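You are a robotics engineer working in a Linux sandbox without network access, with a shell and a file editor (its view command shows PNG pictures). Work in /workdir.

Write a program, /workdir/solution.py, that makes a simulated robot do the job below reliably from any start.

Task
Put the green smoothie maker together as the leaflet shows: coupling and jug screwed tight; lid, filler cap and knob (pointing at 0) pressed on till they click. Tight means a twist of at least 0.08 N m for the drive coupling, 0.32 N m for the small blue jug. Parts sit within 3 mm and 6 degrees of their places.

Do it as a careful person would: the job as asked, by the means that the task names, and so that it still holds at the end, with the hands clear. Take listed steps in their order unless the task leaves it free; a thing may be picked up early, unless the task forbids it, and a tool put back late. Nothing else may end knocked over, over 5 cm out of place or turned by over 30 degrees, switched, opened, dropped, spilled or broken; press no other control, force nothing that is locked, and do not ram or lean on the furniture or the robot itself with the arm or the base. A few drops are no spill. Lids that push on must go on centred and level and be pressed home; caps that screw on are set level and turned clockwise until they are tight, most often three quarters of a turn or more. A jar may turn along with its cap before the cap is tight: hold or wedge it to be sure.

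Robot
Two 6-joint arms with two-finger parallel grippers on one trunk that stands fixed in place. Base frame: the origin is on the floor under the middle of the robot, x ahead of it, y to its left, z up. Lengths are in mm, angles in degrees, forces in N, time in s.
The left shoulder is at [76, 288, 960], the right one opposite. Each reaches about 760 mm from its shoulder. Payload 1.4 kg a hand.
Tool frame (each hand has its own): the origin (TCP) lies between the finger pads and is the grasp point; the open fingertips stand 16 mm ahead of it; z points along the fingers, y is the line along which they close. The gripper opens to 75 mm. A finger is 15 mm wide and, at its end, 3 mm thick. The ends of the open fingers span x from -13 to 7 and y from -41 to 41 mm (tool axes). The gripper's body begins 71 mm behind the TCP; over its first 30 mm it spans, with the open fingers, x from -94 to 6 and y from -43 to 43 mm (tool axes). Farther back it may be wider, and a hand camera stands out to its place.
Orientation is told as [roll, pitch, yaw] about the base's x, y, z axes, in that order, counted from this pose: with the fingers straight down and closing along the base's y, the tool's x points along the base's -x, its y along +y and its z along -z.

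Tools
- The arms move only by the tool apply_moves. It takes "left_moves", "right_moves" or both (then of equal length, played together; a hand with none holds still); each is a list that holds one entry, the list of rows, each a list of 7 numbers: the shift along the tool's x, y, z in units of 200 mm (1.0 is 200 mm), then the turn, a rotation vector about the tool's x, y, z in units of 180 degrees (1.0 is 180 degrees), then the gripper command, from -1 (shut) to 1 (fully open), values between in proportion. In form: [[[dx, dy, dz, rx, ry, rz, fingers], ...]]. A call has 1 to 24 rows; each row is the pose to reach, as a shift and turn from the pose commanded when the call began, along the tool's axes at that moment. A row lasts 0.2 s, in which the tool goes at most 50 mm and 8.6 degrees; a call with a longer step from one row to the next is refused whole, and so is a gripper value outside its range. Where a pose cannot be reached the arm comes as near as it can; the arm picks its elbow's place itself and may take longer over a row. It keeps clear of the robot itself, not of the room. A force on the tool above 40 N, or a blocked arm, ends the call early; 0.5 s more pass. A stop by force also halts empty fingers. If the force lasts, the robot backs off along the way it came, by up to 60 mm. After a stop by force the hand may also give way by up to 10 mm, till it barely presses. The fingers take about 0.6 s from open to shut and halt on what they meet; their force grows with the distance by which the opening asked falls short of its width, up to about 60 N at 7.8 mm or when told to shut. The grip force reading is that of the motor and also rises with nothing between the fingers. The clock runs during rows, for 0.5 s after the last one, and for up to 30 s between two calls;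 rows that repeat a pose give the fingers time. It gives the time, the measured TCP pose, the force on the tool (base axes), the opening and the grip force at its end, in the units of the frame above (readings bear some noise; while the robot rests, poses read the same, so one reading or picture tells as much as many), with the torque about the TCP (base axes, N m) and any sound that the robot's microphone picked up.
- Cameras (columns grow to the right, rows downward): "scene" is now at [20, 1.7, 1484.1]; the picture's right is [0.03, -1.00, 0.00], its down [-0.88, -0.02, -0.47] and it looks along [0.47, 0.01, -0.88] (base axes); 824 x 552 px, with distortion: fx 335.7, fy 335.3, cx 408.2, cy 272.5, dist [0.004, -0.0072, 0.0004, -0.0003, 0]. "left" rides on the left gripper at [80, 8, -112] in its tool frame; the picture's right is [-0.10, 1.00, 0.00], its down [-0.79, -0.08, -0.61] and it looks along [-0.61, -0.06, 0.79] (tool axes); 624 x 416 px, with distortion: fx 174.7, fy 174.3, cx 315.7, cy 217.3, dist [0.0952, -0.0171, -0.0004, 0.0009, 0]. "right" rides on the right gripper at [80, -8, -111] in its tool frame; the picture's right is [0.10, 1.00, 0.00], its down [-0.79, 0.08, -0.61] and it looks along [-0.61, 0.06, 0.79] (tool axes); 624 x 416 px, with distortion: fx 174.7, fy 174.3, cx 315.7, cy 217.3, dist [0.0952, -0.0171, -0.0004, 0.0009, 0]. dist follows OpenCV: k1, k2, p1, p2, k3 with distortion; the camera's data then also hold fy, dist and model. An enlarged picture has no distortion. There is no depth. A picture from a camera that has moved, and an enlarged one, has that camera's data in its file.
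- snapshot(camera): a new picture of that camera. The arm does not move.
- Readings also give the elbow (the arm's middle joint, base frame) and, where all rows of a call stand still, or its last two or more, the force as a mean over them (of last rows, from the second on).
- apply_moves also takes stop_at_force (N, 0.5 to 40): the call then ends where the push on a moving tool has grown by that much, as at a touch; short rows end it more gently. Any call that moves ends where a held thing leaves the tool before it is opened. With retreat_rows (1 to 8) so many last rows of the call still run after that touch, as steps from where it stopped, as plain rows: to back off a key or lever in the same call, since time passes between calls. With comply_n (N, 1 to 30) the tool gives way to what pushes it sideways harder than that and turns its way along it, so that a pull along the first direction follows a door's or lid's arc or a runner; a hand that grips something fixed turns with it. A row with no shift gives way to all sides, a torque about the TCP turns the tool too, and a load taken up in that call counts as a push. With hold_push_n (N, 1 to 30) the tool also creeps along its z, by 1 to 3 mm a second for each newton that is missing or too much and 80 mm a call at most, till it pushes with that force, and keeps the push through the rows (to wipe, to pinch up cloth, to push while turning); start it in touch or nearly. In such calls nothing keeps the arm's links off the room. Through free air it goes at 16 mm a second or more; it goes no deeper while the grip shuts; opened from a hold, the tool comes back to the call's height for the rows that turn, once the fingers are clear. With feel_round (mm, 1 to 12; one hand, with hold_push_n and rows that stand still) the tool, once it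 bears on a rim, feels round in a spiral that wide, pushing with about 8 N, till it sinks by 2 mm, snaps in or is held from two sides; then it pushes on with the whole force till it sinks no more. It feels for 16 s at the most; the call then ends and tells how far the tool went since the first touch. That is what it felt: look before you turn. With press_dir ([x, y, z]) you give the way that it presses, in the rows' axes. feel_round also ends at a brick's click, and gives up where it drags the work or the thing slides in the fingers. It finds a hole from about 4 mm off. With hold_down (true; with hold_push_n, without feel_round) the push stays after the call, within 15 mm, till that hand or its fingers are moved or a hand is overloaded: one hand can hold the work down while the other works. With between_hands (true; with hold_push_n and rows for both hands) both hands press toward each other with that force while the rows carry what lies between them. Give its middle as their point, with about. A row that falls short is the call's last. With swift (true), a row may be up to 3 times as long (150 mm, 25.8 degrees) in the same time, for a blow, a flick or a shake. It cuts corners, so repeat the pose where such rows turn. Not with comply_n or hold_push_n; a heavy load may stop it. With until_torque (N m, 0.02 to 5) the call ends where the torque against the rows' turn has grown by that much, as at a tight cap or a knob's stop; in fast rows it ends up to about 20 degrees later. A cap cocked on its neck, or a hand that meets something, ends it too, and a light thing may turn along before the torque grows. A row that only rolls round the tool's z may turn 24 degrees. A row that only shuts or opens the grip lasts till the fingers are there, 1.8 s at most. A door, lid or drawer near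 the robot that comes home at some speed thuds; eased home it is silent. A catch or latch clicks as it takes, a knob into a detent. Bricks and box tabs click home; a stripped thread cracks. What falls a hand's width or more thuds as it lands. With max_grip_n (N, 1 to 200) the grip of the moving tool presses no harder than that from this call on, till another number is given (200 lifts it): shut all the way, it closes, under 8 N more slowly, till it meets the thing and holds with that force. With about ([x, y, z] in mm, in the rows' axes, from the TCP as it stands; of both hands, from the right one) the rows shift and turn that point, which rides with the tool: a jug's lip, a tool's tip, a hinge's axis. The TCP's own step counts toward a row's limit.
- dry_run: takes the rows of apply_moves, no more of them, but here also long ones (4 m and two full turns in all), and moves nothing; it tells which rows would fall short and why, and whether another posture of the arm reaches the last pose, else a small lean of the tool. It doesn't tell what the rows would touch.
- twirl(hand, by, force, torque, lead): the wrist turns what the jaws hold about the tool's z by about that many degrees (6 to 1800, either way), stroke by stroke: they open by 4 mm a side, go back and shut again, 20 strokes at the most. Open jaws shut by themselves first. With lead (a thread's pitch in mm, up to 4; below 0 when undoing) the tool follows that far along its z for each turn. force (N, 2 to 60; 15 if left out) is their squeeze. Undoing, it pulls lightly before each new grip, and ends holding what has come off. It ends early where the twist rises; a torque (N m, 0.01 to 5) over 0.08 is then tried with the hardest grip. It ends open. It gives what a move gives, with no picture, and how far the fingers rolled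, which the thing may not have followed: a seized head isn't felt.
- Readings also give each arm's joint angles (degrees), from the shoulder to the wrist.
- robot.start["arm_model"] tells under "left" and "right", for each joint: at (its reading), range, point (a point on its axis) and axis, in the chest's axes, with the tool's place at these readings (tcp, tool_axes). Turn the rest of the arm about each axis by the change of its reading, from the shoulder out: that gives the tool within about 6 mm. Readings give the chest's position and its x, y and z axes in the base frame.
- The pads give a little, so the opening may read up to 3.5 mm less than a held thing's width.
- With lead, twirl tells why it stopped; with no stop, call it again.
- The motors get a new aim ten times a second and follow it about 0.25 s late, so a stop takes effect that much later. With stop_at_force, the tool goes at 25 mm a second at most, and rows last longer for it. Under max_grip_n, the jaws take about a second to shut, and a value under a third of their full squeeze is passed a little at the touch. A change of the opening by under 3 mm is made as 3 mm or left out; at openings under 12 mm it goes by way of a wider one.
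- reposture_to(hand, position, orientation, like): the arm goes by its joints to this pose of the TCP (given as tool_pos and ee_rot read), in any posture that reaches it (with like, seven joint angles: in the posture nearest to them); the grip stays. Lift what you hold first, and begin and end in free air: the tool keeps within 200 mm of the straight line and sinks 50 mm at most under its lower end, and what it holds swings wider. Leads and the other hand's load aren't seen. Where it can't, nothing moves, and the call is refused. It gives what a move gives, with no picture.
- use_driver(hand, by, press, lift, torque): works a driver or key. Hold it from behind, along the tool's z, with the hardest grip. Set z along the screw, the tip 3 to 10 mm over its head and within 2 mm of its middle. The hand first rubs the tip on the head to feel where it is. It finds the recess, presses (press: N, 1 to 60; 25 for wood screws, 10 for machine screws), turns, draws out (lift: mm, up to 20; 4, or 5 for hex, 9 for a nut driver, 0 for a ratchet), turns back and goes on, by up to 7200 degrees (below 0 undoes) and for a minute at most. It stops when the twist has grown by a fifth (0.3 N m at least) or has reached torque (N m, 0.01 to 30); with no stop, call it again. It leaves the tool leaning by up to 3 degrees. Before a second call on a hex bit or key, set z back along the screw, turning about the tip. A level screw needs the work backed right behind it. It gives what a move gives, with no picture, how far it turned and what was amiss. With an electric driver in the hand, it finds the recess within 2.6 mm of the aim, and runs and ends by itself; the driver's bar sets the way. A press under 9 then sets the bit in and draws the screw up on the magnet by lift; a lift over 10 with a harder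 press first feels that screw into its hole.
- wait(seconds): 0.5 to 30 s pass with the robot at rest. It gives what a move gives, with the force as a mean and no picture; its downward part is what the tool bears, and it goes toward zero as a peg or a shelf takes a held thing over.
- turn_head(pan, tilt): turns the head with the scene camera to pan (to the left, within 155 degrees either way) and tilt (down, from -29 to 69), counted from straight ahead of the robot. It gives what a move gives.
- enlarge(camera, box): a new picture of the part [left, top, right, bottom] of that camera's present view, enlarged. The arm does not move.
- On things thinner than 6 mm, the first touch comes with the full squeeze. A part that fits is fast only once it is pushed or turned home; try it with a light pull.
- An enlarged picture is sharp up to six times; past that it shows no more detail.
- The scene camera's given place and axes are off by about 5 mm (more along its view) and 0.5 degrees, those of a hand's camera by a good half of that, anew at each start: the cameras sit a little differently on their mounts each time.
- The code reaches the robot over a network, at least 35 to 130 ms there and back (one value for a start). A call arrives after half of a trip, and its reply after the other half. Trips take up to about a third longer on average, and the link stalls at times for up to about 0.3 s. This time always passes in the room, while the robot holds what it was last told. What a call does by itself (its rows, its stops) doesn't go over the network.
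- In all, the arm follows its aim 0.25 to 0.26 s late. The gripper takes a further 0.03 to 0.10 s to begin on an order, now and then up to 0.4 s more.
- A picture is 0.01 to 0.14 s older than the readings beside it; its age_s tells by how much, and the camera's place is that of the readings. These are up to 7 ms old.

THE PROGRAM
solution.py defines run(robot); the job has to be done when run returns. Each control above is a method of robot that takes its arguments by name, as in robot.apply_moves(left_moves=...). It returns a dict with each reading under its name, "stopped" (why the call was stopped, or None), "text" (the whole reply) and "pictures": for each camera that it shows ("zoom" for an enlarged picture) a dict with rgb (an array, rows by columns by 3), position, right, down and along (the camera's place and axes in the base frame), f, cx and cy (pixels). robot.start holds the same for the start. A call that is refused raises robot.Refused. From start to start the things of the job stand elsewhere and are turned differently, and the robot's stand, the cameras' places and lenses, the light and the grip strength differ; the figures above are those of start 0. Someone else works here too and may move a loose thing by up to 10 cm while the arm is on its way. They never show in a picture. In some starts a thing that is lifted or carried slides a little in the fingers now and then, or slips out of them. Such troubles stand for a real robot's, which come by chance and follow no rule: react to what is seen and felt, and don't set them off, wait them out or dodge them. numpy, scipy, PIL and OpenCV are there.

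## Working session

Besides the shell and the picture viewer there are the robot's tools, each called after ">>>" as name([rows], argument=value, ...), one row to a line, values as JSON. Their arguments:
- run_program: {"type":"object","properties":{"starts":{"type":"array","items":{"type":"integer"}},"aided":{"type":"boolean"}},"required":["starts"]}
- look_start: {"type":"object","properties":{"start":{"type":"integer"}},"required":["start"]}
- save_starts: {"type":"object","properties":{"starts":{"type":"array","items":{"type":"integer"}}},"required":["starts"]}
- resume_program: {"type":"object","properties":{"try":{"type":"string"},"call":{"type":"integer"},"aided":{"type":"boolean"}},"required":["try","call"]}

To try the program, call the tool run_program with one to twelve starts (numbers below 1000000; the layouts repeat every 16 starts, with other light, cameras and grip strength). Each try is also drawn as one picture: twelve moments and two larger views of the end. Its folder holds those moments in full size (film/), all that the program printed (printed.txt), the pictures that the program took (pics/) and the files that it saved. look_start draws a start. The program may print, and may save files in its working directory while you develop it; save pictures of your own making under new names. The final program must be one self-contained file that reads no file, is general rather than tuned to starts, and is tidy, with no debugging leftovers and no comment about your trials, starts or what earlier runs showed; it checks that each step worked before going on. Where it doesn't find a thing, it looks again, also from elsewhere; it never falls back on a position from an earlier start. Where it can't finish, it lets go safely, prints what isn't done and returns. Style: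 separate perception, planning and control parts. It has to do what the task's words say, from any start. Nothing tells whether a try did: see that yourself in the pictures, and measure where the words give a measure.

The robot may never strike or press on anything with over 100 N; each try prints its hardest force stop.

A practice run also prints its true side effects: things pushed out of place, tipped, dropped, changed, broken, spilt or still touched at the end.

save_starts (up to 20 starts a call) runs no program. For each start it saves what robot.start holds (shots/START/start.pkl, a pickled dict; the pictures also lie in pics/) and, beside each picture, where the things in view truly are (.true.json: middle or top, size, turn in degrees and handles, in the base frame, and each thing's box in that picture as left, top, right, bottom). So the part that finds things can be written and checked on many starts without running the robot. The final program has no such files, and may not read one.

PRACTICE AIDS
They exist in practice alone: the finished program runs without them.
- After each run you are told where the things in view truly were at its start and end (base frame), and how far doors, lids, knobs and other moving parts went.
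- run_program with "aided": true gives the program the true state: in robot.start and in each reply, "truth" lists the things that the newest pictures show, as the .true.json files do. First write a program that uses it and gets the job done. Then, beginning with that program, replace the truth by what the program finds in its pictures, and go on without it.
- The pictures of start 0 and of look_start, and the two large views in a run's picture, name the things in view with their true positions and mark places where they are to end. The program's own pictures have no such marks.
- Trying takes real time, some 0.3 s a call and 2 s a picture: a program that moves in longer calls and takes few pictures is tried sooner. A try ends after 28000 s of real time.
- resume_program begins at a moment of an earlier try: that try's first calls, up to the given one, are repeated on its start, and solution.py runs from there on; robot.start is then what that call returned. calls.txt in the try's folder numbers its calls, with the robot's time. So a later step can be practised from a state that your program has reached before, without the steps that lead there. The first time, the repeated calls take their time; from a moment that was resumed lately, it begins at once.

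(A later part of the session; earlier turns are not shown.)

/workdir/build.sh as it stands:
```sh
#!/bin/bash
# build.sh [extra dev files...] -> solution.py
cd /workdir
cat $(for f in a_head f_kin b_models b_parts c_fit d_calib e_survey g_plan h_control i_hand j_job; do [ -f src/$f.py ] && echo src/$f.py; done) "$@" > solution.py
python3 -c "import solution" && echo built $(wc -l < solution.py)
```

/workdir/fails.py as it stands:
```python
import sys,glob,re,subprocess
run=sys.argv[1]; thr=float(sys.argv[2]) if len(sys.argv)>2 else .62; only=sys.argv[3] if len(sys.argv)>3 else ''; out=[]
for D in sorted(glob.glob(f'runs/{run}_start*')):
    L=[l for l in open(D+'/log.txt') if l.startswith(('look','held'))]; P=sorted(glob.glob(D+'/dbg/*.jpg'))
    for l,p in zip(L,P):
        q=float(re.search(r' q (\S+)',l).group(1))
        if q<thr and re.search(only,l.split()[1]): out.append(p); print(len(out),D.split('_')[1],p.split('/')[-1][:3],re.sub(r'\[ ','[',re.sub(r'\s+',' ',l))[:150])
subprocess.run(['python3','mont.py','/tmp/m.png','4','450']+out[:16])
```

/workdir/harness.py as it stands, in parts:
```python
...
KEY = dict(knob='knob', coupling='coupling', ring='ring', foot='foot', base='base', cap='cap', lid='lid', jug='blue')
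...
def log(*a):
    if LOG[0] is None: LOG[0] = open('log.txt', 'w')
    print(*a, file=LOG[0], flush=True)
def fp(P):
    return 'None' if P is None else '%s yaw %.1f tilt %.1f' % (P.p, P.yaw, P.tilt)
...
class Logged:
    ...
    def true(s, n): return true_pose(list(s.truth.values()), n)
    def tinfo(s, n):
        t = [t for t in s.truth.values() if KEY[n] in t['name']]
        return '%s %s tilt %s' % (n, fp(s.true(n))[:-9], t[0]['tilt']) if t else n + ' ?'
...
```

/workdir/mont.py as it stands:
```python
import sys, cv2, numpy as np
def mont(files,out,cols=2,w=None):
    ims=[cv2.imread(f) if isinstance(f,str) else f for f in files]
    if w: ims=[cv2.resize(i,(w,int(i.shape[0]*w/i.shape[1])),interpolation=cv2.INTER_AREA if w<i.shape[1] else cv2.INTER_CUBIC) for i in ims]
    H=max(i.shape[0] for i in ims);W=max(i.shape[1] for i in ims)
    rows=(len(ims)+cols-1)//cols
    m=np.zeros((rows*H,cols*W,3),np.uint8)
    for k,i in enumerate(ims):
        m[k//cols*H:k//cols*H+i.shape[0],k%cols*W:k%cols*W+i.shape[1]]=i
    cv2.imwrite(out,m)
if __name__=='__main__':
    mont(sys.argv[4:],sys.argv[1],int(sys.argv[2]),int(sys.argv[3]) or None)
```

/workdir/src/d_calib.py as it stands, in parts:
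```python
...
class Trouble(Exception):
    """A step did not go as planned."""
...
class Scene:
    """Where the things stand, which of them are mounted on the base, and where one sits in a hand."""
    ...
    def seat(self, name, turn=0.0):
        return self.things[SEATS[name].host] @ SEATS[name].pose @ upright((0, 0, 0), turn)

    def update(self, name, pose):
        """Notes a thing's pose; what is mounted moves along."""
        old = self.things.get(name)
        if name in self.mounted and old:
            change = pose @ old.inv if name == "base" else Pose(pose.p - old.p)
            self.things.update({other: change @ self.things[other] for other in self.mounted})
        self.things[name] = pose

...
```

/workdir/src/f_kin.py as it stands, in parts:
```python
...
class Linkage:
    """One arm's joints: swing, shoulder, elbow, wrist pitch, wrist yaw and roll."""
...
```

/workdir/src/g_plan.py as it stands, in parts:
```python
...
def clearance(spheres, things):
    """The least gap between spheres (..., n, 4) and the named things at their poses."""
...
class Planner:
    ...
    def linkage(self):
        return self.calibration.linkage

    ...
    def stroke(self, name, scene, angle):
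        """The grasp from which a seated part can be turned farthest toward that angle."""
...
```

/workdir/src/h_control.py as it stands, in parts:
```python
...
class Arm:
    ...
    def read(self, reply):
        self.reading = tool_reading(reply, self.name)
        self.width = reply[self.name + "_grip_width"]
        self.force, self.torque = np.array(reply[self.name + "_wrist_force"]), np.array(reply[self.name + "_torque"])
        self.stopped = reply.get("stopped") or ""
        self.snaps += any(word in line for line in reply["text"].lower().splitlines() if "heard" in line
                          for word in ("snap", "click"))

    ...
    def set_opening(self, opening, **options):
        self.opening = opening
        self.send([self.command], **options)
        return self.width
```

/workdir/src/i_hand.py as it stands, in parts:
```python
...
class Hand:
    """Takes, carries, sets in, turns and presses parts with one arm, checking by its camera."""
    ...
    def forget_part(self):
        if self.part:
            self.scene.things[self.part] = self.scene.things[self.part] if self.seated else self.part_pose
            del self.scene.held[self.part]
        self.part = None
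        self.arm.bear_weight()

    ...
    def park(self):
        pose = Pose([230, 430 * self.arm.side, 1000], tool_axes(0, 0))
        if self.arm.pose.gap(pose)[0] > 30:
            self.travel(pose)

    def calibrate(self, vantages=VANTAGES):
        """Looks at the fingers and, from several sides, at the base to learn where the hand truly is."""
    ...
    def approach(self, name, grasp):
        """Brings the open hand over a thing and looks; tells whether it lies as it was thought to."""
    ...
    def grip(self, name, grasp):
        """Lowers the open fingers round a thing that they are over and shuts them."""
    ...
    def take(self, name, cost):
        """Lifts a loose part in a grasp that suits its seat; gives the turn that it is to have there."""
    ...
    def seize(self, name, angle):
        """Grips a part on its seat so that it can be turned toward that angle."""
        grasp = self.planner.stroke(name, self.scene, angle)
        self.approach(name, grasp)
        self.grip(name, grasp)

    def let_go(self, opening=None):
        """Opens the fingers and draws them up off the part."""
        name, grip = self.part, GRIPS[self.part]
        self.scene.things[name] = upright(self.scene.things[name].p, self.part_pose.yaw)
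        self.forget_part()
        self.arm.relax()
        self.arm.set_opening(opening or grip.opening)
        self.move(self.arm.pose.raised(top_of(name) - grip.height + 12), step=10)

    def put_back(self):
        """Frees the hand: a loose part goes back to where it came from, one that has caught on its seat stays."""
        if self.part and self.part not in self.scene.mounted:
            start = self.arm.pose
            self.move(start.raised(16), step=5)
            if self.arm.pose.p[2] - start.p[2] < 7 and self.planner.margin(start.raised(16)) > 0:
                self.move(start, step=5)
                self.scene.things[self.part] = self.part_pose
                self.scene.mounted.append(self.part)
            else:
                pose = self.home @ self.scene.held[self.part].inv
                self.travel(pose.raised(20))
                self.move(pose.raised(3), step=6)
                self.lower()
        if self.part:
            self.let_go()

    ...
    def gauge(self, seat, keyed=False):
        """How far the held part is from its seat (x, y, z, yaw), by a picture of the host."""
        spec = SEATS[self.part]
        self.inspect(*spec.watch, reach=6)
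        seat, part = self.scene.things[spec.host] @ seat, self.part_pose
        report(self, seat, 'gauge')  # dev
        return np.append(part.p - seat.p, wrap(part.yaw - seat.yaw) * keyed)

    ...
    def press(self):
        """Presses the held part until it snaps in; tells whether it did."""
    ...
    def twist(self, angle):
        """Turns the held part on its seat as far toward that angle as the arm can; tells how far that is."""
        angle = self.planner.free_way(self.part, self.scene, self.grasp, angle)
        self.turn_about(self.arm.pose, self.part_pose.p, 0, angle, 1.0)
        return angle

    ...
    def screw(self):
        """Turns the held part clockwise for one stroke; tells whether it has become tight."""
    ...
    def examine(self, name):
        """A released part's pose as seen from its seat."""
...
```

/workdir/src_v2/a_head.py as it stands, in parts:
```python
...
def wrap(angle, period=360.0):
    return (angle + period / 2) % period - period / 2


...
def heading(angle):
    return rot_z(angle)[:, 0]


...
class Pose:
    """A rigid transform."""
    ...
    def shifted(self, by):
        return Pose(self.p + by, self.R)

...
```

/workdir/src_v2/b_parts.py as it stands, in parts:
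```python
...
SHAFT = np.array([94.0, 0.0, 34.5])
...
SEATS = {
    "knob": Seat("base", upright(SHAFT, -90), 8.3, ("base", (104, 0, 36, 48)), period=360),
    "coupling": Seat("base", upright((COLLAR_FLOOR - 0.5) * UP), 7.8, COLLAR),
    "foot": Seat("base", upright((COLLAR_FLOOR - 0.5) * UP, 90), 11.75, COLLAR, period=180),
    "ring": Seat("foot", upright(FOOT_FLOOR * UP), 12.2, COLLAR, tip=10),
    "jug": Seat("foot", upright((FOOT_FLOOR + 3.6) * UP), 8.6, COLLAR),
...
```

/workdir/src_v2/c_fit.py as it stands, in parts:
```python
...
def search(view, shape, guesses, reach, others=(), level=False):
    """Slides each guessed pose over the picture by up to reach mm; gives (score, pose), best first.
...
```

View /tmp/m.png

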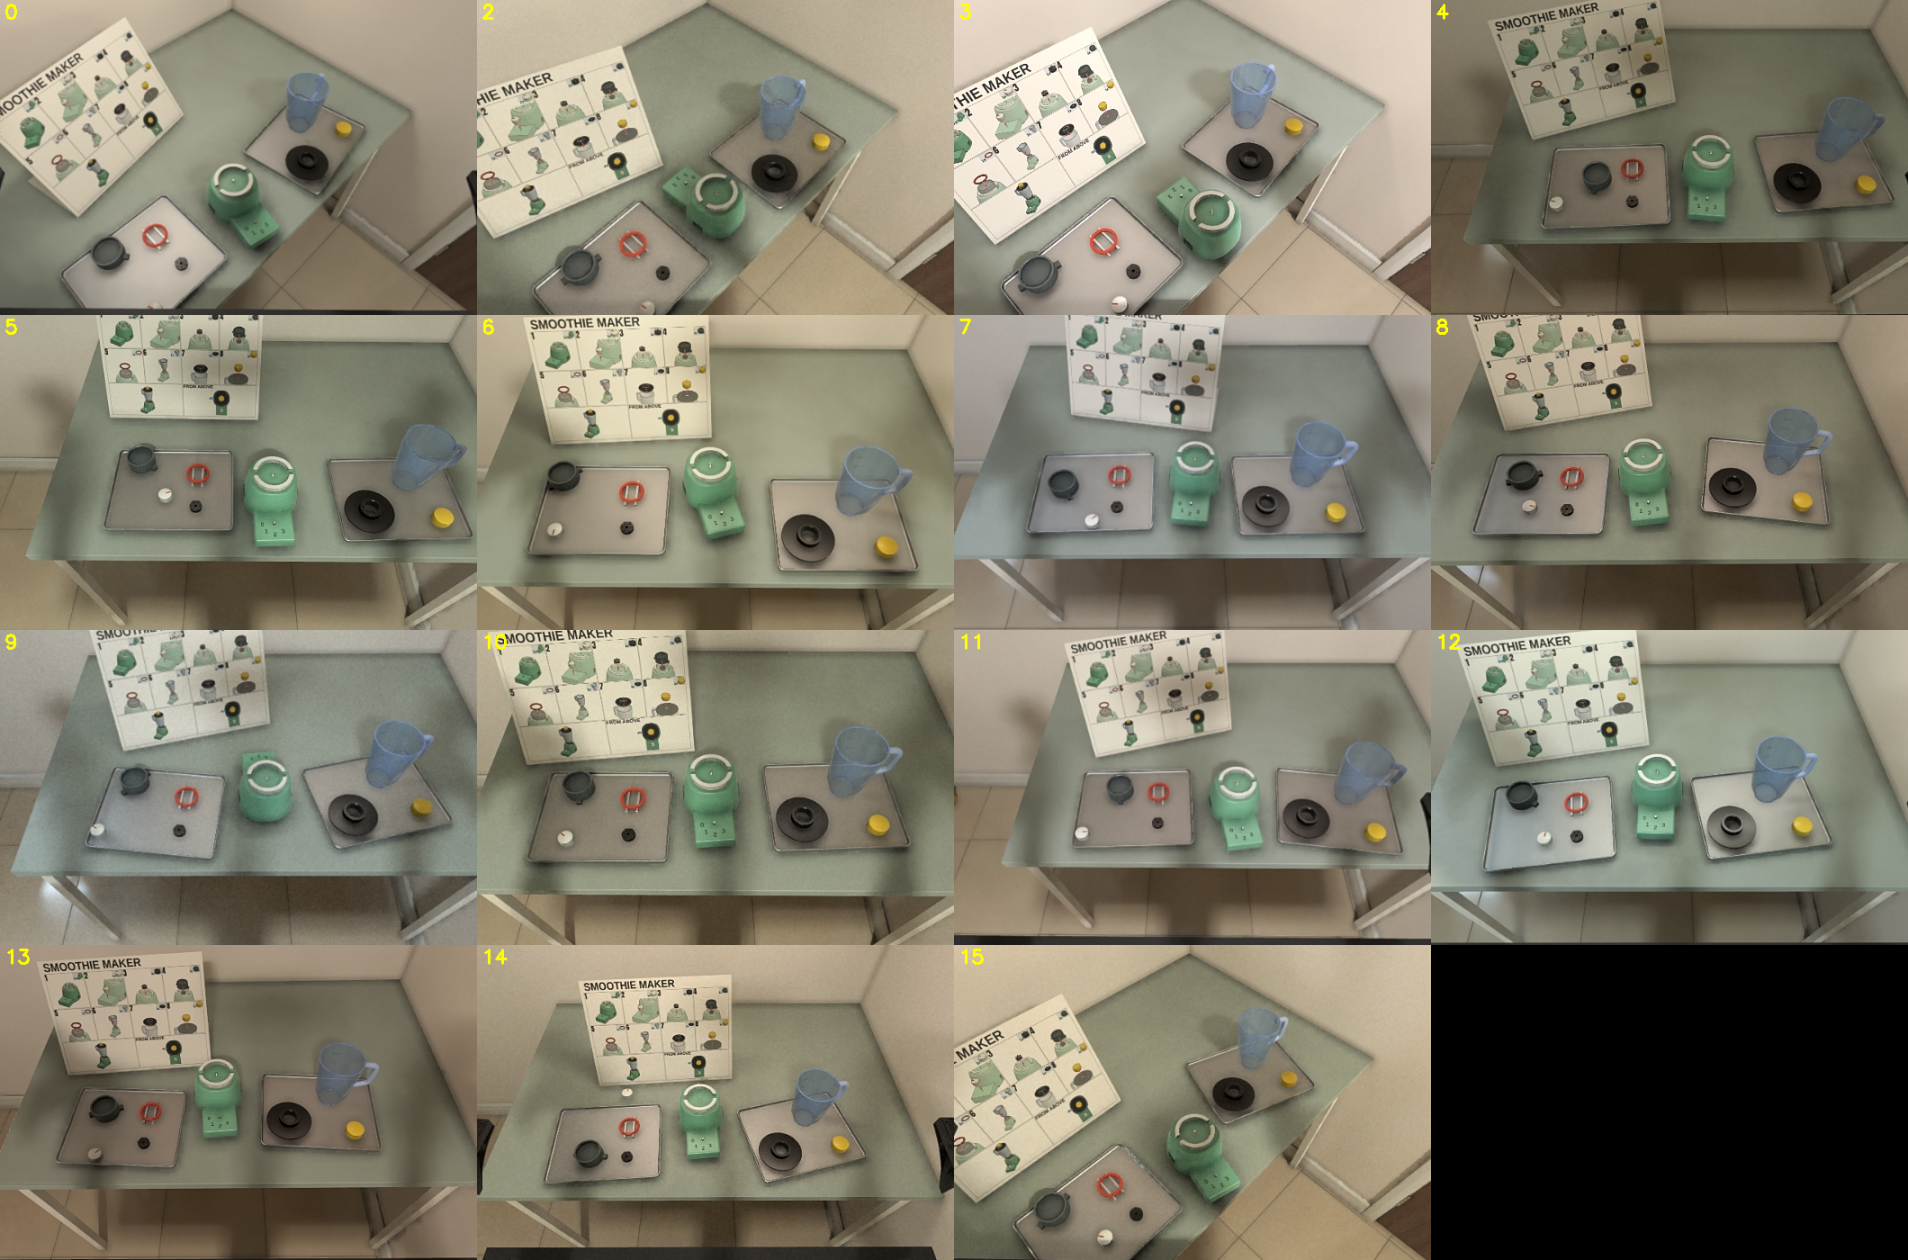

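```bash
cd /workdir; cat > src/j_job.py <<'E'


# =============================================================================
# The job
# =============================================================================


class Job:
    """The leaflet's steps in their order; each is checked, and tried again after a fresh look if it fails."""

    ATTEMPTS = 6

    def __init__(self, robot):
        self.scene = Scene()
        self.head = Head(robot, self.scene)
        self.hands = [Hand(robot, name, self.scene) for name in ("left", "right")]
        self.users = {}
        self.fastened = set()
        self.refused = robot.Refused

    def run(self):
        steps = {"knob": self.fit_knob, "coupling": self.screw_on, "foot": self.set_in, "ring": self.set_in,
                 "jug": self.screw_on, "lid": self.press_on, "cap": self.press_on}
        to_do, fresh = list(steps), True
        for name, step in steps.items():
            for _ in range(self.ATTEMPTS):
                try:
                    if fresh:
                        self.survey()
                    step(self.get_ready(name), name)
                    fresh = False
                    break
                except (Trouble, self.refused) as trouble:
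                    print(f"{name}: {trouble}")
                    log('TROUBLE', name, trouble)  # dev
                    self.free_hands()
                    fresh = True
            else:
                break
            to_do.remove(name)
            log('DONE', name)  # dev
        self.free_hands()
        print("Not done: " + ", ".join(to_do) if to_do else "The smoothie maker is put together.")

    def free_hands(self):
        for hand in self.hands:
            for action in (hand.put_back, hand.release, hand.park, hand.park):
                try:
                    action()
                except (Trouble, self.refused) as trouble:
                    print(f"{hand.arm.name} hand: {trouble}")

    def survey(self):
        for hand in self.hands:
            hand.park()
        self.head.survey()

    def get_ready(self, name):
        """The hand for a part, calibrated, with the other hand parked and the base within reach."""
        if name not in self.scene.mounted:
            if name not in self.scene.things:
                self.search(name)
            self.users[name] = min(self.hands, key=lambda hand: np.linalg.norm(hand.arm.linkage.root - self.scene.things[name].p))
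        hand = self.users[name]
        for other in self.hands:
            if other is not hand:
                other.park()
        if not hand.calibrated:
            hand.calibrate()
        target = None if "jug" in self.scene.mounted else handier_place(self.scene, self.head.is_free)
        if target is not None:
            hand.pull(target)
            hand.calibrate(Hand.VANTAGES[2:4])
        return hand

    # ---- the steps ----

    def bring(self, hand, name, cost=np.zeros_like):
        """Takes a part to its seat unless it is there already."""
        if name not in self.scene.mounted:
            turn, period = hand.take(name, cost), SEATS[name].period
            hand.set_in(turn - wrap(turn, period) if period and abs(wrap(turn, period)) < 3 else turn)

    def check(self, hand, name, lowest=-2.5, highest=2.5, tilt=4.0):
        """Lets go of a part and makes sure that it is on its seat; if not, it counts as loose again."""
        if hand.part:
            hand.let_go()
        else:
            hand.approach(name, hand.planner.stroke(name, self.scene, 0))
        found = hand.examine(name)
        if np.linalg.norm(found.p[:2]) > 4 or not lowest < found.p[2] < highest or found.tilt > tilt:
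            if name not in self.fastened:
                self.scene.mounted.remove(name)
            raise Trouble(f"the {name} does not sit right")
        return found

    def set_in(self, hand, name):
        period = SEATS[name].period
        self.bring(hand, name, (lambda turns: 10.0 * (np.abs(wrap(turns, period)) > 2.6)) if period else np.zeros_like)
        self.check(hand, name)

    def fit_knob(self, hand, name):
        self.bring(hand, name, lambda turns: 0.6 * (np.abs(turns) > 2.6) + 0.5 * (np.abs(turns) > 100))
        for _ in range(8):
            if name in self.fastened:
                break
            if not hand.part:
                hand.seize(name, -self.check(hand, name, highest=8).yaw)
            askew = hand.gauge(SEATS[name].pose, True)[3]
            if abs(askew) < 1.5:
                self.snap_in(hand, name)
            elif abs(askew + hand.twist(-askew)) > 1:
                hand.let_go()
        if abs(self.check(hand, name).yaw) > 6 or name not in self.fastened:
            raise Trouble("the knob does not point at 0")

    def snap_in(self, hand, name):
        if not hand.press():
            raise Trouble(f"the {name} does not click")
        self.fastened.add(name)

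    def press_on(self, hand, name):
        self.bring(hand, name)
        if name not in self.fastened:
            if not hand.part:
                hand.seize(name, 0)
            self.snap_in(hand, name)
        self.check(hand, name)

    def screw_on(self, hand, name):
        self.bring(hand, name)
        for _ in range(16):
            if name in self.fastened:
                break
            if not hand.part:
                hand.seize(name, -120)
            if hand.screw():
                self.fastened.add(name)
            self.check(hand, name, -5, 8)
        if name not in self.fastened:
            raise Trouble(f"the {name} does not get tight")


def run(robot):
    Job(robot).run()
E
cat >> src/g_plan.py <<'E'


def handier_place(scene, is_free):
    """A place over free table to which the base should be slid so that both arms reach it well, if need be."""
    base = scene.things["base"]
    left, right = Linkage(1).root, Linkage(-1).root
    works = [(base.p, left), (base.p, right)] + [(base @ SHAFT, left)] * ("knob" not in scene.mounted)

    def stretch(way):
        return max(np.linalg.norm((point + way - root)[:2]) for point, root in works)

    outline = [68 * heading(a) for a in range(0, 360, 15)] + [(x, y, 0) for x in (80, 100, 120, 140) for y in (-49, 49)]
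    outline = base @ np.array(outline + [(140, y, 0) for y in (-25, 0, 25)])
    best, least = None, min(stretch(0) - 20, 999 * (stretch(0) > 555))
    for direction in map(heading, range(100, 261, 5)):
        for distance in range(10, 230, 5):
            way = distance * direction
            fresh = clearance(np.hstack([outline + way, np.zeros((len(outline), 1))])[:, None], {"base": base}) > 9
            if not is_free((outline + way)[fresh]).all():
                break
            if max(stretch(way), 500) + 0.1 * distance < least:
                best, least = base.p + way, max(stretch(way), 500) + 0.1 * distance
    return best
E
python3 - <<'E'
def sub(path, old, new, count=1):
    s=open(path).read(); assert old in s, (path, old[:60]); open(path,'w').write(s.replace(old,new,count))
p='/workdir/src/i_hand.py'
sub(p,'''    def let_go(self, opening=None):''','''    def let_go(self):''')
sub(p,'''        self.arm.set_opening(opening or grip.opening)''','''        self.arm.set_opening(14 if name == "ring" else grip.opening)''')
sub(p,'''        if self.part:
            self.let_go()

    def pull(''','''
    def release(self):
        if self.part:
            self.let_go()
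        elif self.arm.opening == 0:
            self.arm.set_opening(24)

    def pull(''')
sub(p,'''"""Frees the hand: a loose part goes back to where it came from, one that has caught on its seat stays."""''','''"""Sets a loose part down where it came from; one that has caught on its seat stays there."""''')
E
cat > exp5.py <<'E'

def report(H, seat, tag):
    name = H.part; P = H.part_pose; p = Pose(P.p - seat.p, P.R @ seat.R.T); sp = SEATS[name]; rb = H.arm.robot
    t, h = rb.true(name), rb.true(sp.host)
    log(tag, name, 'est', fp(p), '| true', None if t is None or h is None else t.p - (h @ sp.pose).p, rb.tinfo(name)[-18:])

class Head:
    def __init__(s, rb, S): s.rb, s.S = rb, S
    def survey(s):
        rb, S = s.rb, s.S; rb.turn_head(pan=0, tilt=57); rb.snapshot(camera='scene')
        for n in KEY:
            if (n == 'base' or n not in S.mounted) and rb.true(n): S.update(n, rb.true(n).shifted(np.random.randn(3) * [3, 3, 0]))
        s.y = S.things['base'].p[1]
    def is_free(s, p): return (p[:, 0] > 352) & (abs(p[:, 1] - s.y) < 78)

def run(robot):
    Job(Logged(robot)).run()
E
./build.sh harness.py exp5.py
```

```text
built 1799
```

>>> run_program(starts=[10,15,9,5], aided=true)

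```text
start 10: the program ran to its end; ended at 774 s after 738 calls; force stops 0; side effects: none; picture: runs/019_start10/film.png
truly, at the start (base frame, mm): green motor base middle [505.0, -4.0, 792.0], turned -85.0 degrees; jug foot middle [559.0, 310.0, 760.0], turned -172.0 degrees; sealing ring middle [528.0, 180.0, 754.0], turned -90.0 degrees; speed knob middle [421.0, 314.0, 753.0], turned -131.0 degrees; drive coupling middle [433.0, 180.0, 750.0], turned -90.0 degrees; small blue jug middle [568.0, -336.0, 819.0], turned 93.0 degrees; small black lid middle [472.0, -205.0, 759.0], turned -87.0 degrees; yellow filler cap middle [454.0, -369.0, 758.0], turned -87.0 degrees; baking tray middle [488.0, 240.0, 746.0], turned -90.0 degrees; baking tray middle [520.0, -281.0, 746.0], turned -87.0 degrees
truly, at the end (base frame, mm): green motor base middle [465.0, 0.0, 792.0], turned -86.0 degrees; jug foot middle [500.0, 1.0, 848.0], turned 94.0 degrees; sealing ring middle [500.0, 2.0, 854.0], turned -116.0 degrees; speed knob middle [407.0, -5.0, 783.0], turned -88.0 degrees; drive coupling middle [501.0, 2.0, 838.0], turned -60.0 degrees; small blue jug middle [506.0, 22.0, 931.0], turned -106.0 degrees; small black lid middle [500.0, 1.0, 1011.0], turned -67.0 degrees; yellow filler cap middle [500.0, 1.0, 1033.0], turned -43.0 degrees; baking tray middle [520.0, -281.0, 746.0], turned -87.0 degrees; baking tray middle [489.0, 240.0, 746.0], turned -90.0 degrees
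The smoothie maker is put together.

start 15: the program ran to its end; ended at 219 s after 165 calls; force stops 0; side effects: none; picture: runs/019_start15/film.png
truly, at the start (base frame, mm): green motor base middle [418.0, -31.0, 792.0], turned -59.0 degrees; jug foot middle [290.0, 300.0, 760.0], turned 148.0 degrees; sealing ring middle [352.0, 182.0, 754.0], turned -45.0 degrees; speed knob middle [231.0, 175.0, 753.0], turned -96.0 degrees; drive coupling middle [285.0, 115.0, 750.0], turned -45.0 degrees; small blue jug middle [765.0, -201.0, 819.0], turned 116.0 degrees; small black lid middle [625.0, -121.0, 759.0], turned -64.0 degrees; baking tray middle [281.0, 197.0, 746.0], turned -45.0 degrees; leaflet middle [525.0, 404.0, 873.0], turned -45.0 degrees
truly, at the end (base frame, mm): green motor base middle [418.0, -31.0, 792.0], turned -59.0 degrees; jug foot middle [290.0, 300.0, 760.0], turned 148.0 degrees; sealing ring middle [352.0, 182.0, 754.0], turned -45.0 degrees; speed knob middle [230.0, 184.0, 753.0], turned -95.0 degrees; drive coupling middle [285.0, 115.0, 750.0], turned -45.0 degrees; small blue jug middle [765.0, -201.0, 819.0], turned 116.0 degrees; small black lid middle [625.0, -121.0, 759.0], turned -64.0 degrees; yellow filler cap middle [675.0, -278.0, 758.0], turned -64.0 degrees; leaflet middle [525.0, 404.0, 873.0], turned -45.0 degrees; baking tray middle [281.0, 197.0, 746.0], turned -45.0 degrees
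knob: the knob has slipped
knob: the knob has slipped
knob: the knob has slipped
knob: the knob has slipped
knob: the knob has slipped
knob: the knob has slipped
Not done: knob, coupling, foot, ring, jug, lid, cap

start 9: the program ran to its end; ended at 72 s after 44 calls; force stops 0; side effects: none; picture: runs/019_start9/film.png
truly, at the start (base frame, mm): green motor base middle [582.0, -69.0, 792.0], turned 95.0 degrees; jug foot middle [598.0, 254.0, 760.0], turned -40.0 degrees; sealing ring middle [552.0, 120.0, 754.0], turned -96.0 degrees; speed knob middle [455.0, 320.0, 753.0], turned -125.0 degrees; drive coupling middle [457.0, 130.0, 750.0], turned -96.0 degrees; small blue jug middle [617.0, -389.0, 819.0], turned 104.0 degrees; small black lid middle [497.0, -280.0, 759.0], turned -76.0 degrees; yellow filler cap middle [512.0, -444.0, 758.0], turned -76.0 degrees; baking tray middle [518.0, 184.0, 746.0], turned -96.0 degrees; baking tray middle [559.0, -345.0, 746.0], turned -76.0 degrees
truly, at the end (base frame, mm): green motor base middle [457.0, -66.0, 792.0], turned 93.0 degrees; jug foot middle [598.0, 254.0, 760.0], turned -40.0 degrees; sealing ring middle [552.0, 120.0, 754.0], turned -96.0 degrees; speed knob middle [455.0, 320.0, 753.0], turned -125.0 degrees; drive coupling middle [457.0, 130.0, 750.0], turned -96.0 degrees; small blue jug middle [617.0, -389.0, 819.0], turned 104.0 degrees; small black lid middle [497.0, -280.0, 759.0], turned -76.0 degrees; yellow filler cap middle [512.0, -444.0, 758.0], turned -76.0 degrees; baking tray middle [559.0, -345.0, 746.0], turned -76.0 degrees
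knob: the knob and its seat are not both within reach
knob: the knob and its seat are not both within reach
knob: the knob and its seat are not both within reach
knob: the knob and its seat are not both within reach
knob: the knob and its seat are not both within reach
knob: the knob and its seat are not both within reach
Not done: knob, coupling, foot, ring, jug, lid, cap

start 5: the program ran to its end; ended at 885 s after 808 calls; force stops 0; side effects: mini foot on the floor; mini seal on the floor; mini jug on the floor; picture: runs/019_start5/film.png
truly, at the start (base frame, mm): green motor base middle [481.0, -99.0, 792.0], turned -88.0 degrees; jug foot middle [617.0, 226.0, 760.0], turned 60.0 degrees; sealing ring middle [578.0, 80.0, 754.0], turned -90.0 degrees; speed knob middle [512.0, 155.0, 753.0], turned 109.0 degrees; drive coupling middle [483.0, 80.0, 750.0], turned -90.0 degrees; small blue jug middle [564.0, -461.0, 819.0], turned 92.0 degrees; small black lid middle [470.0, -330.0, 759.0], turned -88.0 degrees; yellow filler cap middle [450.0, -494.0, 758.0], turned -88.0 degrees; baking tray middle [517.0, -406.0, 746.0], turned -88.0 degrees
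truly, at the end (base frame, mm): green motor base middle [470.0, -92.0, 792.0], turned -88.0 degrees; jug foot middle [204.0, -287.0, 37.0], turned -143.0 degrees; sealing ring middle [208.0, -293.0, 37.0], turned 38.0 degrees; speed knob middle [411.0, -94.0, 783.0], turned -169.0 degrees; drive coupling middle [505.0, -91.0, 838.0], turned -96.0 degrees; small blue jug middle [239.0, -366.0, 37.0], turned 40.0 degrees; small black lid middle [470.0, -330.0, 759.0], turned -88.0 degrees; yellow filler cap middle [450.0, -494.0, 758.0], turned -88.0 degrees; baking tray middle [517.0, -406.0, 746.0], turned -88.0 degrees
coupling: the coupling is not on its seat
coupling: the coupling is not where it was
coupling: the coupling does not sit right
jug: the base is not where it was
jug: the base is not where it was
jug: the jug does not sit right
jug: the base is not where it was
jug: the base is not where it was
jug: the jug and its seat are not both within reach
Not done: jug, lid, cap
```

```bash
cd /workdir; cat > lv.sh <<'E'
#!/bin/bash
# lv.sh run 'regex' [width] : numbered matching lines
grep -nE "$2" runs/$1/log.txt | sed -e 's/np.float64//g; s/np.int64//g; s/array//g; s/  */ /g; s/\[ /[/g; s/apply l rows/L/; s/apply r rows/R/; s/yaw /y/g; s/tilt /t/g; s/\. / /g; s/\.\]/]/g' | cut -c1-${3:-160}
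E
chmod +x lv.sh; ./lv.sh 019_start10 "^(press|examine (lid|cap|jug|knob|ring|foot)|gauge (lid|cap)|DONE|plan|sag|reach)|heard" | grep -v "reach coupling"; echo; ./lv.sh 019_start5 "^(examine|DONE|TROUBLE|plan|press)|heard|stopped"
```

```text
29:reach base [-1.2 1.2 0.3]
42:plan knob ((1.581064010945266), ((-40), (20), 0), (-0.28605970439448924))
51:reach knob [0 0.4 -0.7]
55:sag knob [0.5 -0.9 -0.6]
97:press 8 [406.5 -6.6 774 ] y94.0 t1.3 knob [407 -5 775] y92.0 t0 base [500.4 2.5 740 ] y-176.0 t0
99:press 12 [405.9 -6.8 773.4] y94.0 t1.3 knob [407 -5 775] y92.0 t0 base [500.4 2.5 740 ] y-176.0 t0
100: #80 t97.7 L 2 p[400.6 -8.4 793.2] F[0.1 -0.7 16.1] T[-0.11, 0.1, 0.03] w30.8/58 heard: snap
101:press 16 [404.5 -6.6 771.7] y93.8 t1.7 knob [407 -5 774] y92.0 t0 base [500.4 2.5 740 ] y-176.0 t0
108:examine knob [-0.2 0.4 -0.2] y1.1 t1.0 knob [407 -5 774] y92.0 t0 base [500.4 1.5 740 ] y-176.0 t0
109:DONE knob
110:plan coupling ((2.6145689922925497), ((-15), (25), 0), (115.55288149799424))
124:sag coupling [1.9 0.5 -1 ]
496:DONE coupling
497:plan foot ((1.5999388893455908), ((30), (20), -1), (178.45753445551202))
507:reach foot [0.3 2.2 -0.4]
511:sag foot [-0 1.9 -0.5]
547:examine foot [0.4 -0.3 0.7] y179.3 t0.2 foot [500 2 832] y94.0 t0 base [500.4 2.5 740 ] y-176.0 t0
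548:DONE foot
549:plan ring ((1.6172363239266228), ((-15), (20), 1), (156.40345702943767))
557:reach ring [-0.3 0.6 -0.1]
561:sag ring [-2.4 -0.6 -3.5]
588:examine ring [0.5 0.9 0.3] y155.8 t0.4 ring [500 3 852] y-114.0 t0 base [500.4 2.5 740 ] y-176.0 t0
589:DONE ring
619:plan jug ((2.469244403319313), ((-5), (45), -1), (-115.1175409847865))
630:reach jug [1.8 -0.6 2.4]
634:sag jug [0.5 -2.3 -0 ]
709:examine jug [-0.1 -0.8 3.9] y155.7 t0.5 jug [501.1 2.9 858 ] y-112.0 t0 base [500.4 2.5 740 ] y-176.0 t0
723:reach jug [0.4 1 6 ]
755:examine jug [-2.8 -1.7 4.5] y49.3 t0.5 jug [501.2 1.1 857 ] y143.0 t0 base [500.4 2.5 740 ] y-176.0 t0
767:reach jug [-0.5 -0.3 0.8]
809:examine jug [-0.4 -3 3.1] y-20.9 t0.7 jug [501.1 1.3 856 ] y74.0 t0 base [500.4 2.5 740 ] y-176.0 t0
810:DONE jug
811:plan lid ((0.9931182735847748), ((15), (40), 0), (-139.23945372174188))
823:reach lid [-0.4 -0.4 0.2]
827:sag lid [4.1 -1.9 1.8]
838:gauge lid est [-1.3 0 15.4] y-15.0 t0.8 | true [-0.1 0.7 14.5] ] y-67.0 t1
841:gauge lid est [1.3 0 17.4] y-22.3 t0.6 | true [1.9 0.7 16.5] ] y-67.0 t1
844:gauge lid est [-2.4 -0.6 10 ] y-21.7 t1.9 | true [-1.1 -0.3 7.5] ] y-67.0 t2
854:gauge lid est [0.1 0.2 5.6] y-22.2 t1.3 | true [0.9 0.7 4.5] ] y-67.0 t2
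857:press 8 [506.4 4.1 995.8] y-66.3 t2.7 lid [502 2 995] y-67.0 t2 base [500.4 2.5 740 ] y-176.0 t0
858: #658 t701.6 R 2 p[499.5 3.2 1031.2] F[0.6 0.9 11.8] T[0.25, -0.17, 0.01] w49.5/58 heard: snap
859:press 12 [507.5 5.2 993.2] y-66.3 t2.5 lid [505 4 995] y-67.0 t2 base [500.4 2.5 740 ] y-176.0 t0
866:examine lid [-0.5 0.6 -0 ] y-165.1 t0.3 lid [500 1 996] y-67.0 t0 base [500.4 2.5 740 ] y-176.0 t0
867:DONE lid
868:plan cap ((0.670354301076314), ((-10), (40), 0), (24.556070132276034))
881:reach cap [-1.4 -0.3 -2.5]
885:sag cap [2.2 0.5 -1.7]
900:gauge cap est [-0.8 -0.3 11.7] y0.2 t0.6 | true [0 0 11.5] ] y-43.0 t0
903:gauge cap est [2.5 0.2 12.9] y0.1 t0.4 | true [3 0 12.5] ] y-43.0 t0
909:gauge cap est [-1.8 -0.1 5 ] y-0.0 t1.9 | true [-1 0 4.5] ] y-43.0 t2
917:gauge cap est [-1.9 -0.1 5 ] y0.1 t1.9 | true [-1 0 4.5] ] y-43.0 t2
922:press 8 [506.5 2.4 1018.2] y-42.3 t2.5 cap [500 2 1018] y-43.0 t2 base [500.4 2.5 740 ] y-176.0 t0
924:press 12 [504.5 1.6 1015.8] y-42.2 t2.8 cap [500 2 1018] y-43.0 t2 base [500.4 2.5 740 ] y-176.0 t0
926:press 16 [503.4 2 1014.1] y-42.0 t3.1 cap [500 1 1018] y-43.0 t2 base [500.4 2.5 740 ] y-176.0 t0
927: #726 t759.4 R 2 p[494.3 -0.9 1039.1] F[0.3 -0.1 18.4] T[0.13, -0.44, 0.01] w42.1/58 heard: snap
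928:press 20 [503 1.7 1010.9] y-41.9 t3.4 cap [501 1 1018] y-43.0 t1 base [500.4 2.5 740 ] y-176.0 t0
937:examine cap [0.1 -0.6 0.3] y24.6 t1.2 cap [500 1 1019] y-43.0 t0 base [500.4 2.5 740 ] y-176.0 t0
938:DONE cap

20:plan knob ((0.9493712856466173), ((-80), (25), 0), (-97.19884696685529))
73:examine knob [0.6 -0.2 1.4] y-52.0 t0.5 knob [423 -101 776] y-35.0 t0 base [516.5 -97.8 740 ] y-178.0 t0
92:press 8 [416.1 -102.3 775.2] y91.3 t0.9 knob [422 -101 775] y11.0 t0 base [516.5 -97.8 740 ] y-178.0 t0
94:press 12 [414.6 -102.1 774.1] y91.2 t1.0 knob [422 -101 775] y11.0 t0 base [516.5 -97.8 740 ] y-178.0 t0
95: #75 t82.1 L 2 p[424.5 -90.3 792.5] F[-0.3 1.2 17.8] T[0.17, 0.08, -0.02] w30.7/60 heard: snap
96:press 16 [414.4 -101.5 773 ] y91.2 t1.0 knob [422 -101 774] y11.0 t0 base [516.5 -97.8 740 ] y-178.0 t0
103:examine knob [0 -0 0] y2.2 t1.3 knob [422 -101 774] y11.0 t0 base [516.5 -97.8 740 ] y-178.0 t0
104:DONE knob
105:plan coupling ((1.0404575136257241), ((-25), (40), 0), (83.70285636391094))
159:TROUBLE coupling the coupling is not on its seat
197:examine coupling [-1.7 1.8 5.3] y4.6 t0.5 coupling [517 -98 834] y-175.0 t0 base [516.5 -97.8 740 ] y-178.0 t0
202:TROUBLE coupling the coupling is not where it was
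241:examine coupling [-11.9 10.1 8.5] y-40.4 t0.5 coupling [517 -98 834] y146.0 t0 base [516.5 -97.8 740 ] y-178.0 t0
242:TROUBLE coupling the coupling does not sit right
261:plan coupling ((2.7325985960381134), ((10), (15), 0), (-6.122174283018921))
340:examine coupling [-0.3 -0.8 1.7] y-124.6 t0.3 coupling [515 -104 834] y58.0 t0 base [514.5 -104.6 740 ] y179.0 t0
398:examine coupling [-0.4 1 0.9] y115.5 t0.2 coupling [515 -104 833] y-63.0 t0 base [514.5 -104.6 740 ] y179.0 t0
458:examine coupling [0.6 -1 1 ] y-4.1 t0.5 coupling [515 -104 833] y174.0 t0 base [514.5 -104.6 740 ] y179.0 t0
518:examine coupling [0.1 -0.3 0.8] y-124.0 t0.4 coupling [515 -104 833] y54.0 t0 base [514.5 -104.6 740 ] y179.0 t0
576:examine coupling [0.1 -0.2 0.6] y116.4 t0.4 coupling [515 -104 832] y-65.0 t0 base [514.5 -104.6 740 ] y179.0 t0
616:examine coupling [0.2 0.2 0.5] y82.9 t0.4 coupling [515 -104 832] y-99.0 t0 base [514.5 -104.6 740 ] y179.0 t0
617:DONE coupling
642:plan foot ((0.975572577346036), ((-40), (40), 1), (178.7502704185962))
690:examine foot [-0.3 0 0.7] y179.5 t0.2 foot [505 -90 832] y92.0 t0 base [505.5 -90.8 740 ] y-178.0 t0
691:DONE foot
692:plan ring ((0.9931343177636824), ((-25), (40), 1), (163.79428142042485))
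739:examine ring [0.2 0.1 1.1] y163.5 t0.9 ring [506 -91 852] y-101.0 t0 base [505.5 -90.8 740 ] y-178.0 t0
740:DONE ring
743:plan jug ((2.653196122987768), ((-15), (45), -1), (-98.75340353330765))
766:TROUBLE jug the base is not where it was
777:plan jug ((2.648319322320189), ((-15), (45), -1), (-93.4570429327733))
796:TROUBLE jug the base is not where it was
807:plan jug ((2.697868771560337), ((-15), (45), -1), (-92.4570429327733))
885:examine jug [-1.6 -0.6 2.5] y152.4 t0.1 jug [504.8 -88.8 858 ] y-117.0 t0 base [505.5 -90.8 740 ] y-178.0 t0
935:examine jug [-3.4 -5.2 -0 ] y29.8 t0.4 jug [505.4 -91.2 857 ] y122.0 t0 base [505.5 -90.8 740 ] y-178.0 t0
936:TROUBLE jug the jug does not sit right
940:plan jug ((2.6981576895580046), ((25), (45), -1), (75.5429570672267))
963:TROUBLE jug the base is not where it was
974:plan jug ((2.697620022476386), ((25), (45), -1), (76.54295706722672))
996:TROUBLE jug the base is not where it was
1004: #805 t882.3 R 24 p[240.9 -441.7 1023.3] F[0.3 -0.9 0.3] T[0.0, -0.02, -0.01] w40.1/0 heard: thud
1007:plan jug ((-9.780262934940463), ((-180), (45), -1), (18.542957067226695))
1008:TROUBLE jug the jug and its seat are not both within reach
```

```bash
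cd /workdir; python3 fails.py 019 0.62 | cut -c1-130 | head -24; ./lv.sh 019_start5 "^(look|held) knob" 130
```

```text
1 start10 123 look base [509.6 2.1 743.1] yaw -176.2 tilt 0.5 q 0.33 27 moved [4.9 -4. 4.8] true base [500.4 2.5 740. ] yaw -176.0
2 start10 127 look base [517.3 5. 740.6] yaw -174.9 tilt 0.6 q 0.49 63 moved [13.8 0.6 2.7] true base [500.4 2.5 740. ] yaw -176.0
3 start15 009 held knob [301.3 143.4 887.9] yaw 98.9 tilt 20.3 q 0.17 128 moved [3.4 1.1 -1.1] true knob [231. 175. 744.] yaw 84.0
4 start15 010 held knob [301.4 143.2 887.8] yaw 82.8 tilt 19.8 q 0.21 128 moved [3.4 1.1 -1.3] true knob [231. 175. 744.] yaw 84.0
5 start15 014 held knob [246.5 157. 780.5] yaw 79.7 tilt 3.6 q 0.21 128 moved [-0.1 -0.7 -0.6] true knob [231. 175. 744.] yaw 84.0
6 start15 015 held knob [245.5 156.3 780.7] yaw 76.3 tilt 4.5 q 0.20 129 moved [-1.2 -1.2 -0.3] true knob [231. 175. 744.] yaw 84.
7 start15 019 held knob [247.1 157.6 780.5] yaw 76.7 tilt 3.6 q 0.22 128 moved [0. -0.7 -1.4] true knob [231. 175. 744.] yaw 84.0 
8 start15 020 held knob [247.2 157.6 780.5] yaw 94.9 tilt 3.6 q 0.20 129 moved [0.1 -0.5 -1.3] true knob [231. 175. 744.] yaw 84.0
9 start15 024 held knob [247.7 158.9 783.5] yaw 92.9 tilt 3.4 q 0.22 128 moved [0. -0.4 0.7] true knob [231. 175. 744.] yaw 84.0 t
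10 start15 025 held knob [247.2 158.5 783.5] yaw 83.1 tilt 2.9 q 0.19 128 moved [-0.6 -0.8 0.7] true knob [231. 175. 744.] yaw 84.
11 start15 029 held knob [245.9 163. 781.3] yaw 95.3 tilt 3.6 q 0.18 129 moved [-1.3 -1. -1.2] true knob [231. 181. 744.] yaw 86.0
12 start15 030 held knob [246.2 162.9 782.3] yaw 95.8 tilt 3.6 q 0.19 129 moved [-1.1 -1. -0. ] true knob [231. 181. 744.] yaw 86.
13 start15 034 held knob [245.9 166. 780. ] yaw 101.2 tilt 3.7 q 0.19 128 moved [-1.7 -0.7 -1.5] true knob [230. 184. 744.] yaw 85
14 start15 035 held knob [245.6 165.6 780.2] yaw 101.4 tilt 3.8 q 0.19 128 moved [-1.9 -1. -1.3] true knob [230. 184. 744.] yaw 85
15 start5 044 look coupling [520.3 -106. 821. ] yaw -129.6 tilt 3.0 q 0.55 147 moved [10.1 -7.4 10.9] true coupling [516. -98. 834
16 start5 049 look coupling [518.5 -123.4 855. ] yaw -173.9 tilt 0.9 q 0.60 146 moved [-7.1 -12.4 16.9] true coupling [517. -98. 8
17 start5 053 look base [512.5 -96.2 738.2] yaw 178.4 tilt 0.3 q 0.21 422 moved [-1. 4.8 2.1] true base [516.5 -97.8 740. ] yaw -1
18 start5 143 look base [511.9 -84.5 737.1] yaw -178.0 tilt 0.2 q 0.58 96 moved [8.9 4.6 -2.9] true base [505.5 -90.8 740. ] yaw -
19 start5 160 look base [510.2 -86.4 749.3] yaw -178.1 tilt 0.4 q 0.20 33 moved [3.8 0.9 8.2] true base [505.5 -90.8 740. ] yaw -1
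20 start5 168 look base [509.4 -87.3 741.4] yaw -178.0 tilt 0.2 q 0.56 69 moved [-0.9 0.8 0.3] true base [505.5 -90.8 740. ] yaw -
21 start5 173 look base [509.6 -87.4 741.4] yaw -178.0 tilt 0.1 q 0.49 106 moved [6.6 6.6 1.4] true base [505.5 -90.8 740. ] yaw -
22:look knob [510.1 155 741 ] y-70.6 t0.7 q 0.94 130 moved [-5 1 -3] true knob [512 155 744] y-71.0 t0
24:look knob [509.9 155.4 740.6] y-71.3 t1.1 q 0.92 129 moved [-0.3 0.4 -0.4] true knob [512 155 744] y-71.0 t0
30:held knob [510.5 155.7 740.4] y-71.6 t1.5 q 0.93 129 moved [0.5 -0.5 0.4] true knob [512 155 744] y-71.0 t0
33:held knob [510.1 156 762.3] y-72.0 t2.3 q 0.94 128 moved [-0 -0.1 -0.2] true knob [511 155 766] y-71.0 t0
37:held knob [418.9 -103.2 859.7] y-5.7 t0.7 q 0.95 128 moved [-0.3 0.1 0.4] true knob [421 -100 858] y-5.0 t2
40:held knob [419.6 -102.1 806.2] y-5.9 t0.7 q 0.94 129 moved [0.1 -0 -0 ] true knob [424 -100 806] y-5.0 t0
54:held knob [418.2 -103.1 782.8] y-6.2 t0.8 q 0.96 129 moved [0.1 -0 -0.1] true knob [423 -101 783] y-5.0 t0
69:look knob [418.4 -104.4 777.3] y24.8 t0.5 q 0.86 128 moved [1.8 -1.1 2.2] true knob [423 -101 776] y-35.0 t0
72:look knob [417.8 -102.9 776.2] y39.1 t1.1 q 0.85 128 moved [0.2 0.6 1.4] true knob [423 -101 776] y-35.0 t0
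76:look knob [417 -102.8 775.9] y52.6 t1.3 q 0.87 128 moved [-0.8 0.1 -0.3] true knob [423 -101 776] y-35.0 t0
85:held knob [418.1 -102.4 775.4] y46.4 t0.6 q 0.88 128 moved [1.8 0.7 -0.1] true knob [423 -101 776] y-35.0 t0
102:look knob [418.5 -103.6 775.2] y93.5 t1.7 q 0.88 128 moved [-0.2 -0.6 -1.4] true knob [422 -101 774] y11.0 t0
```

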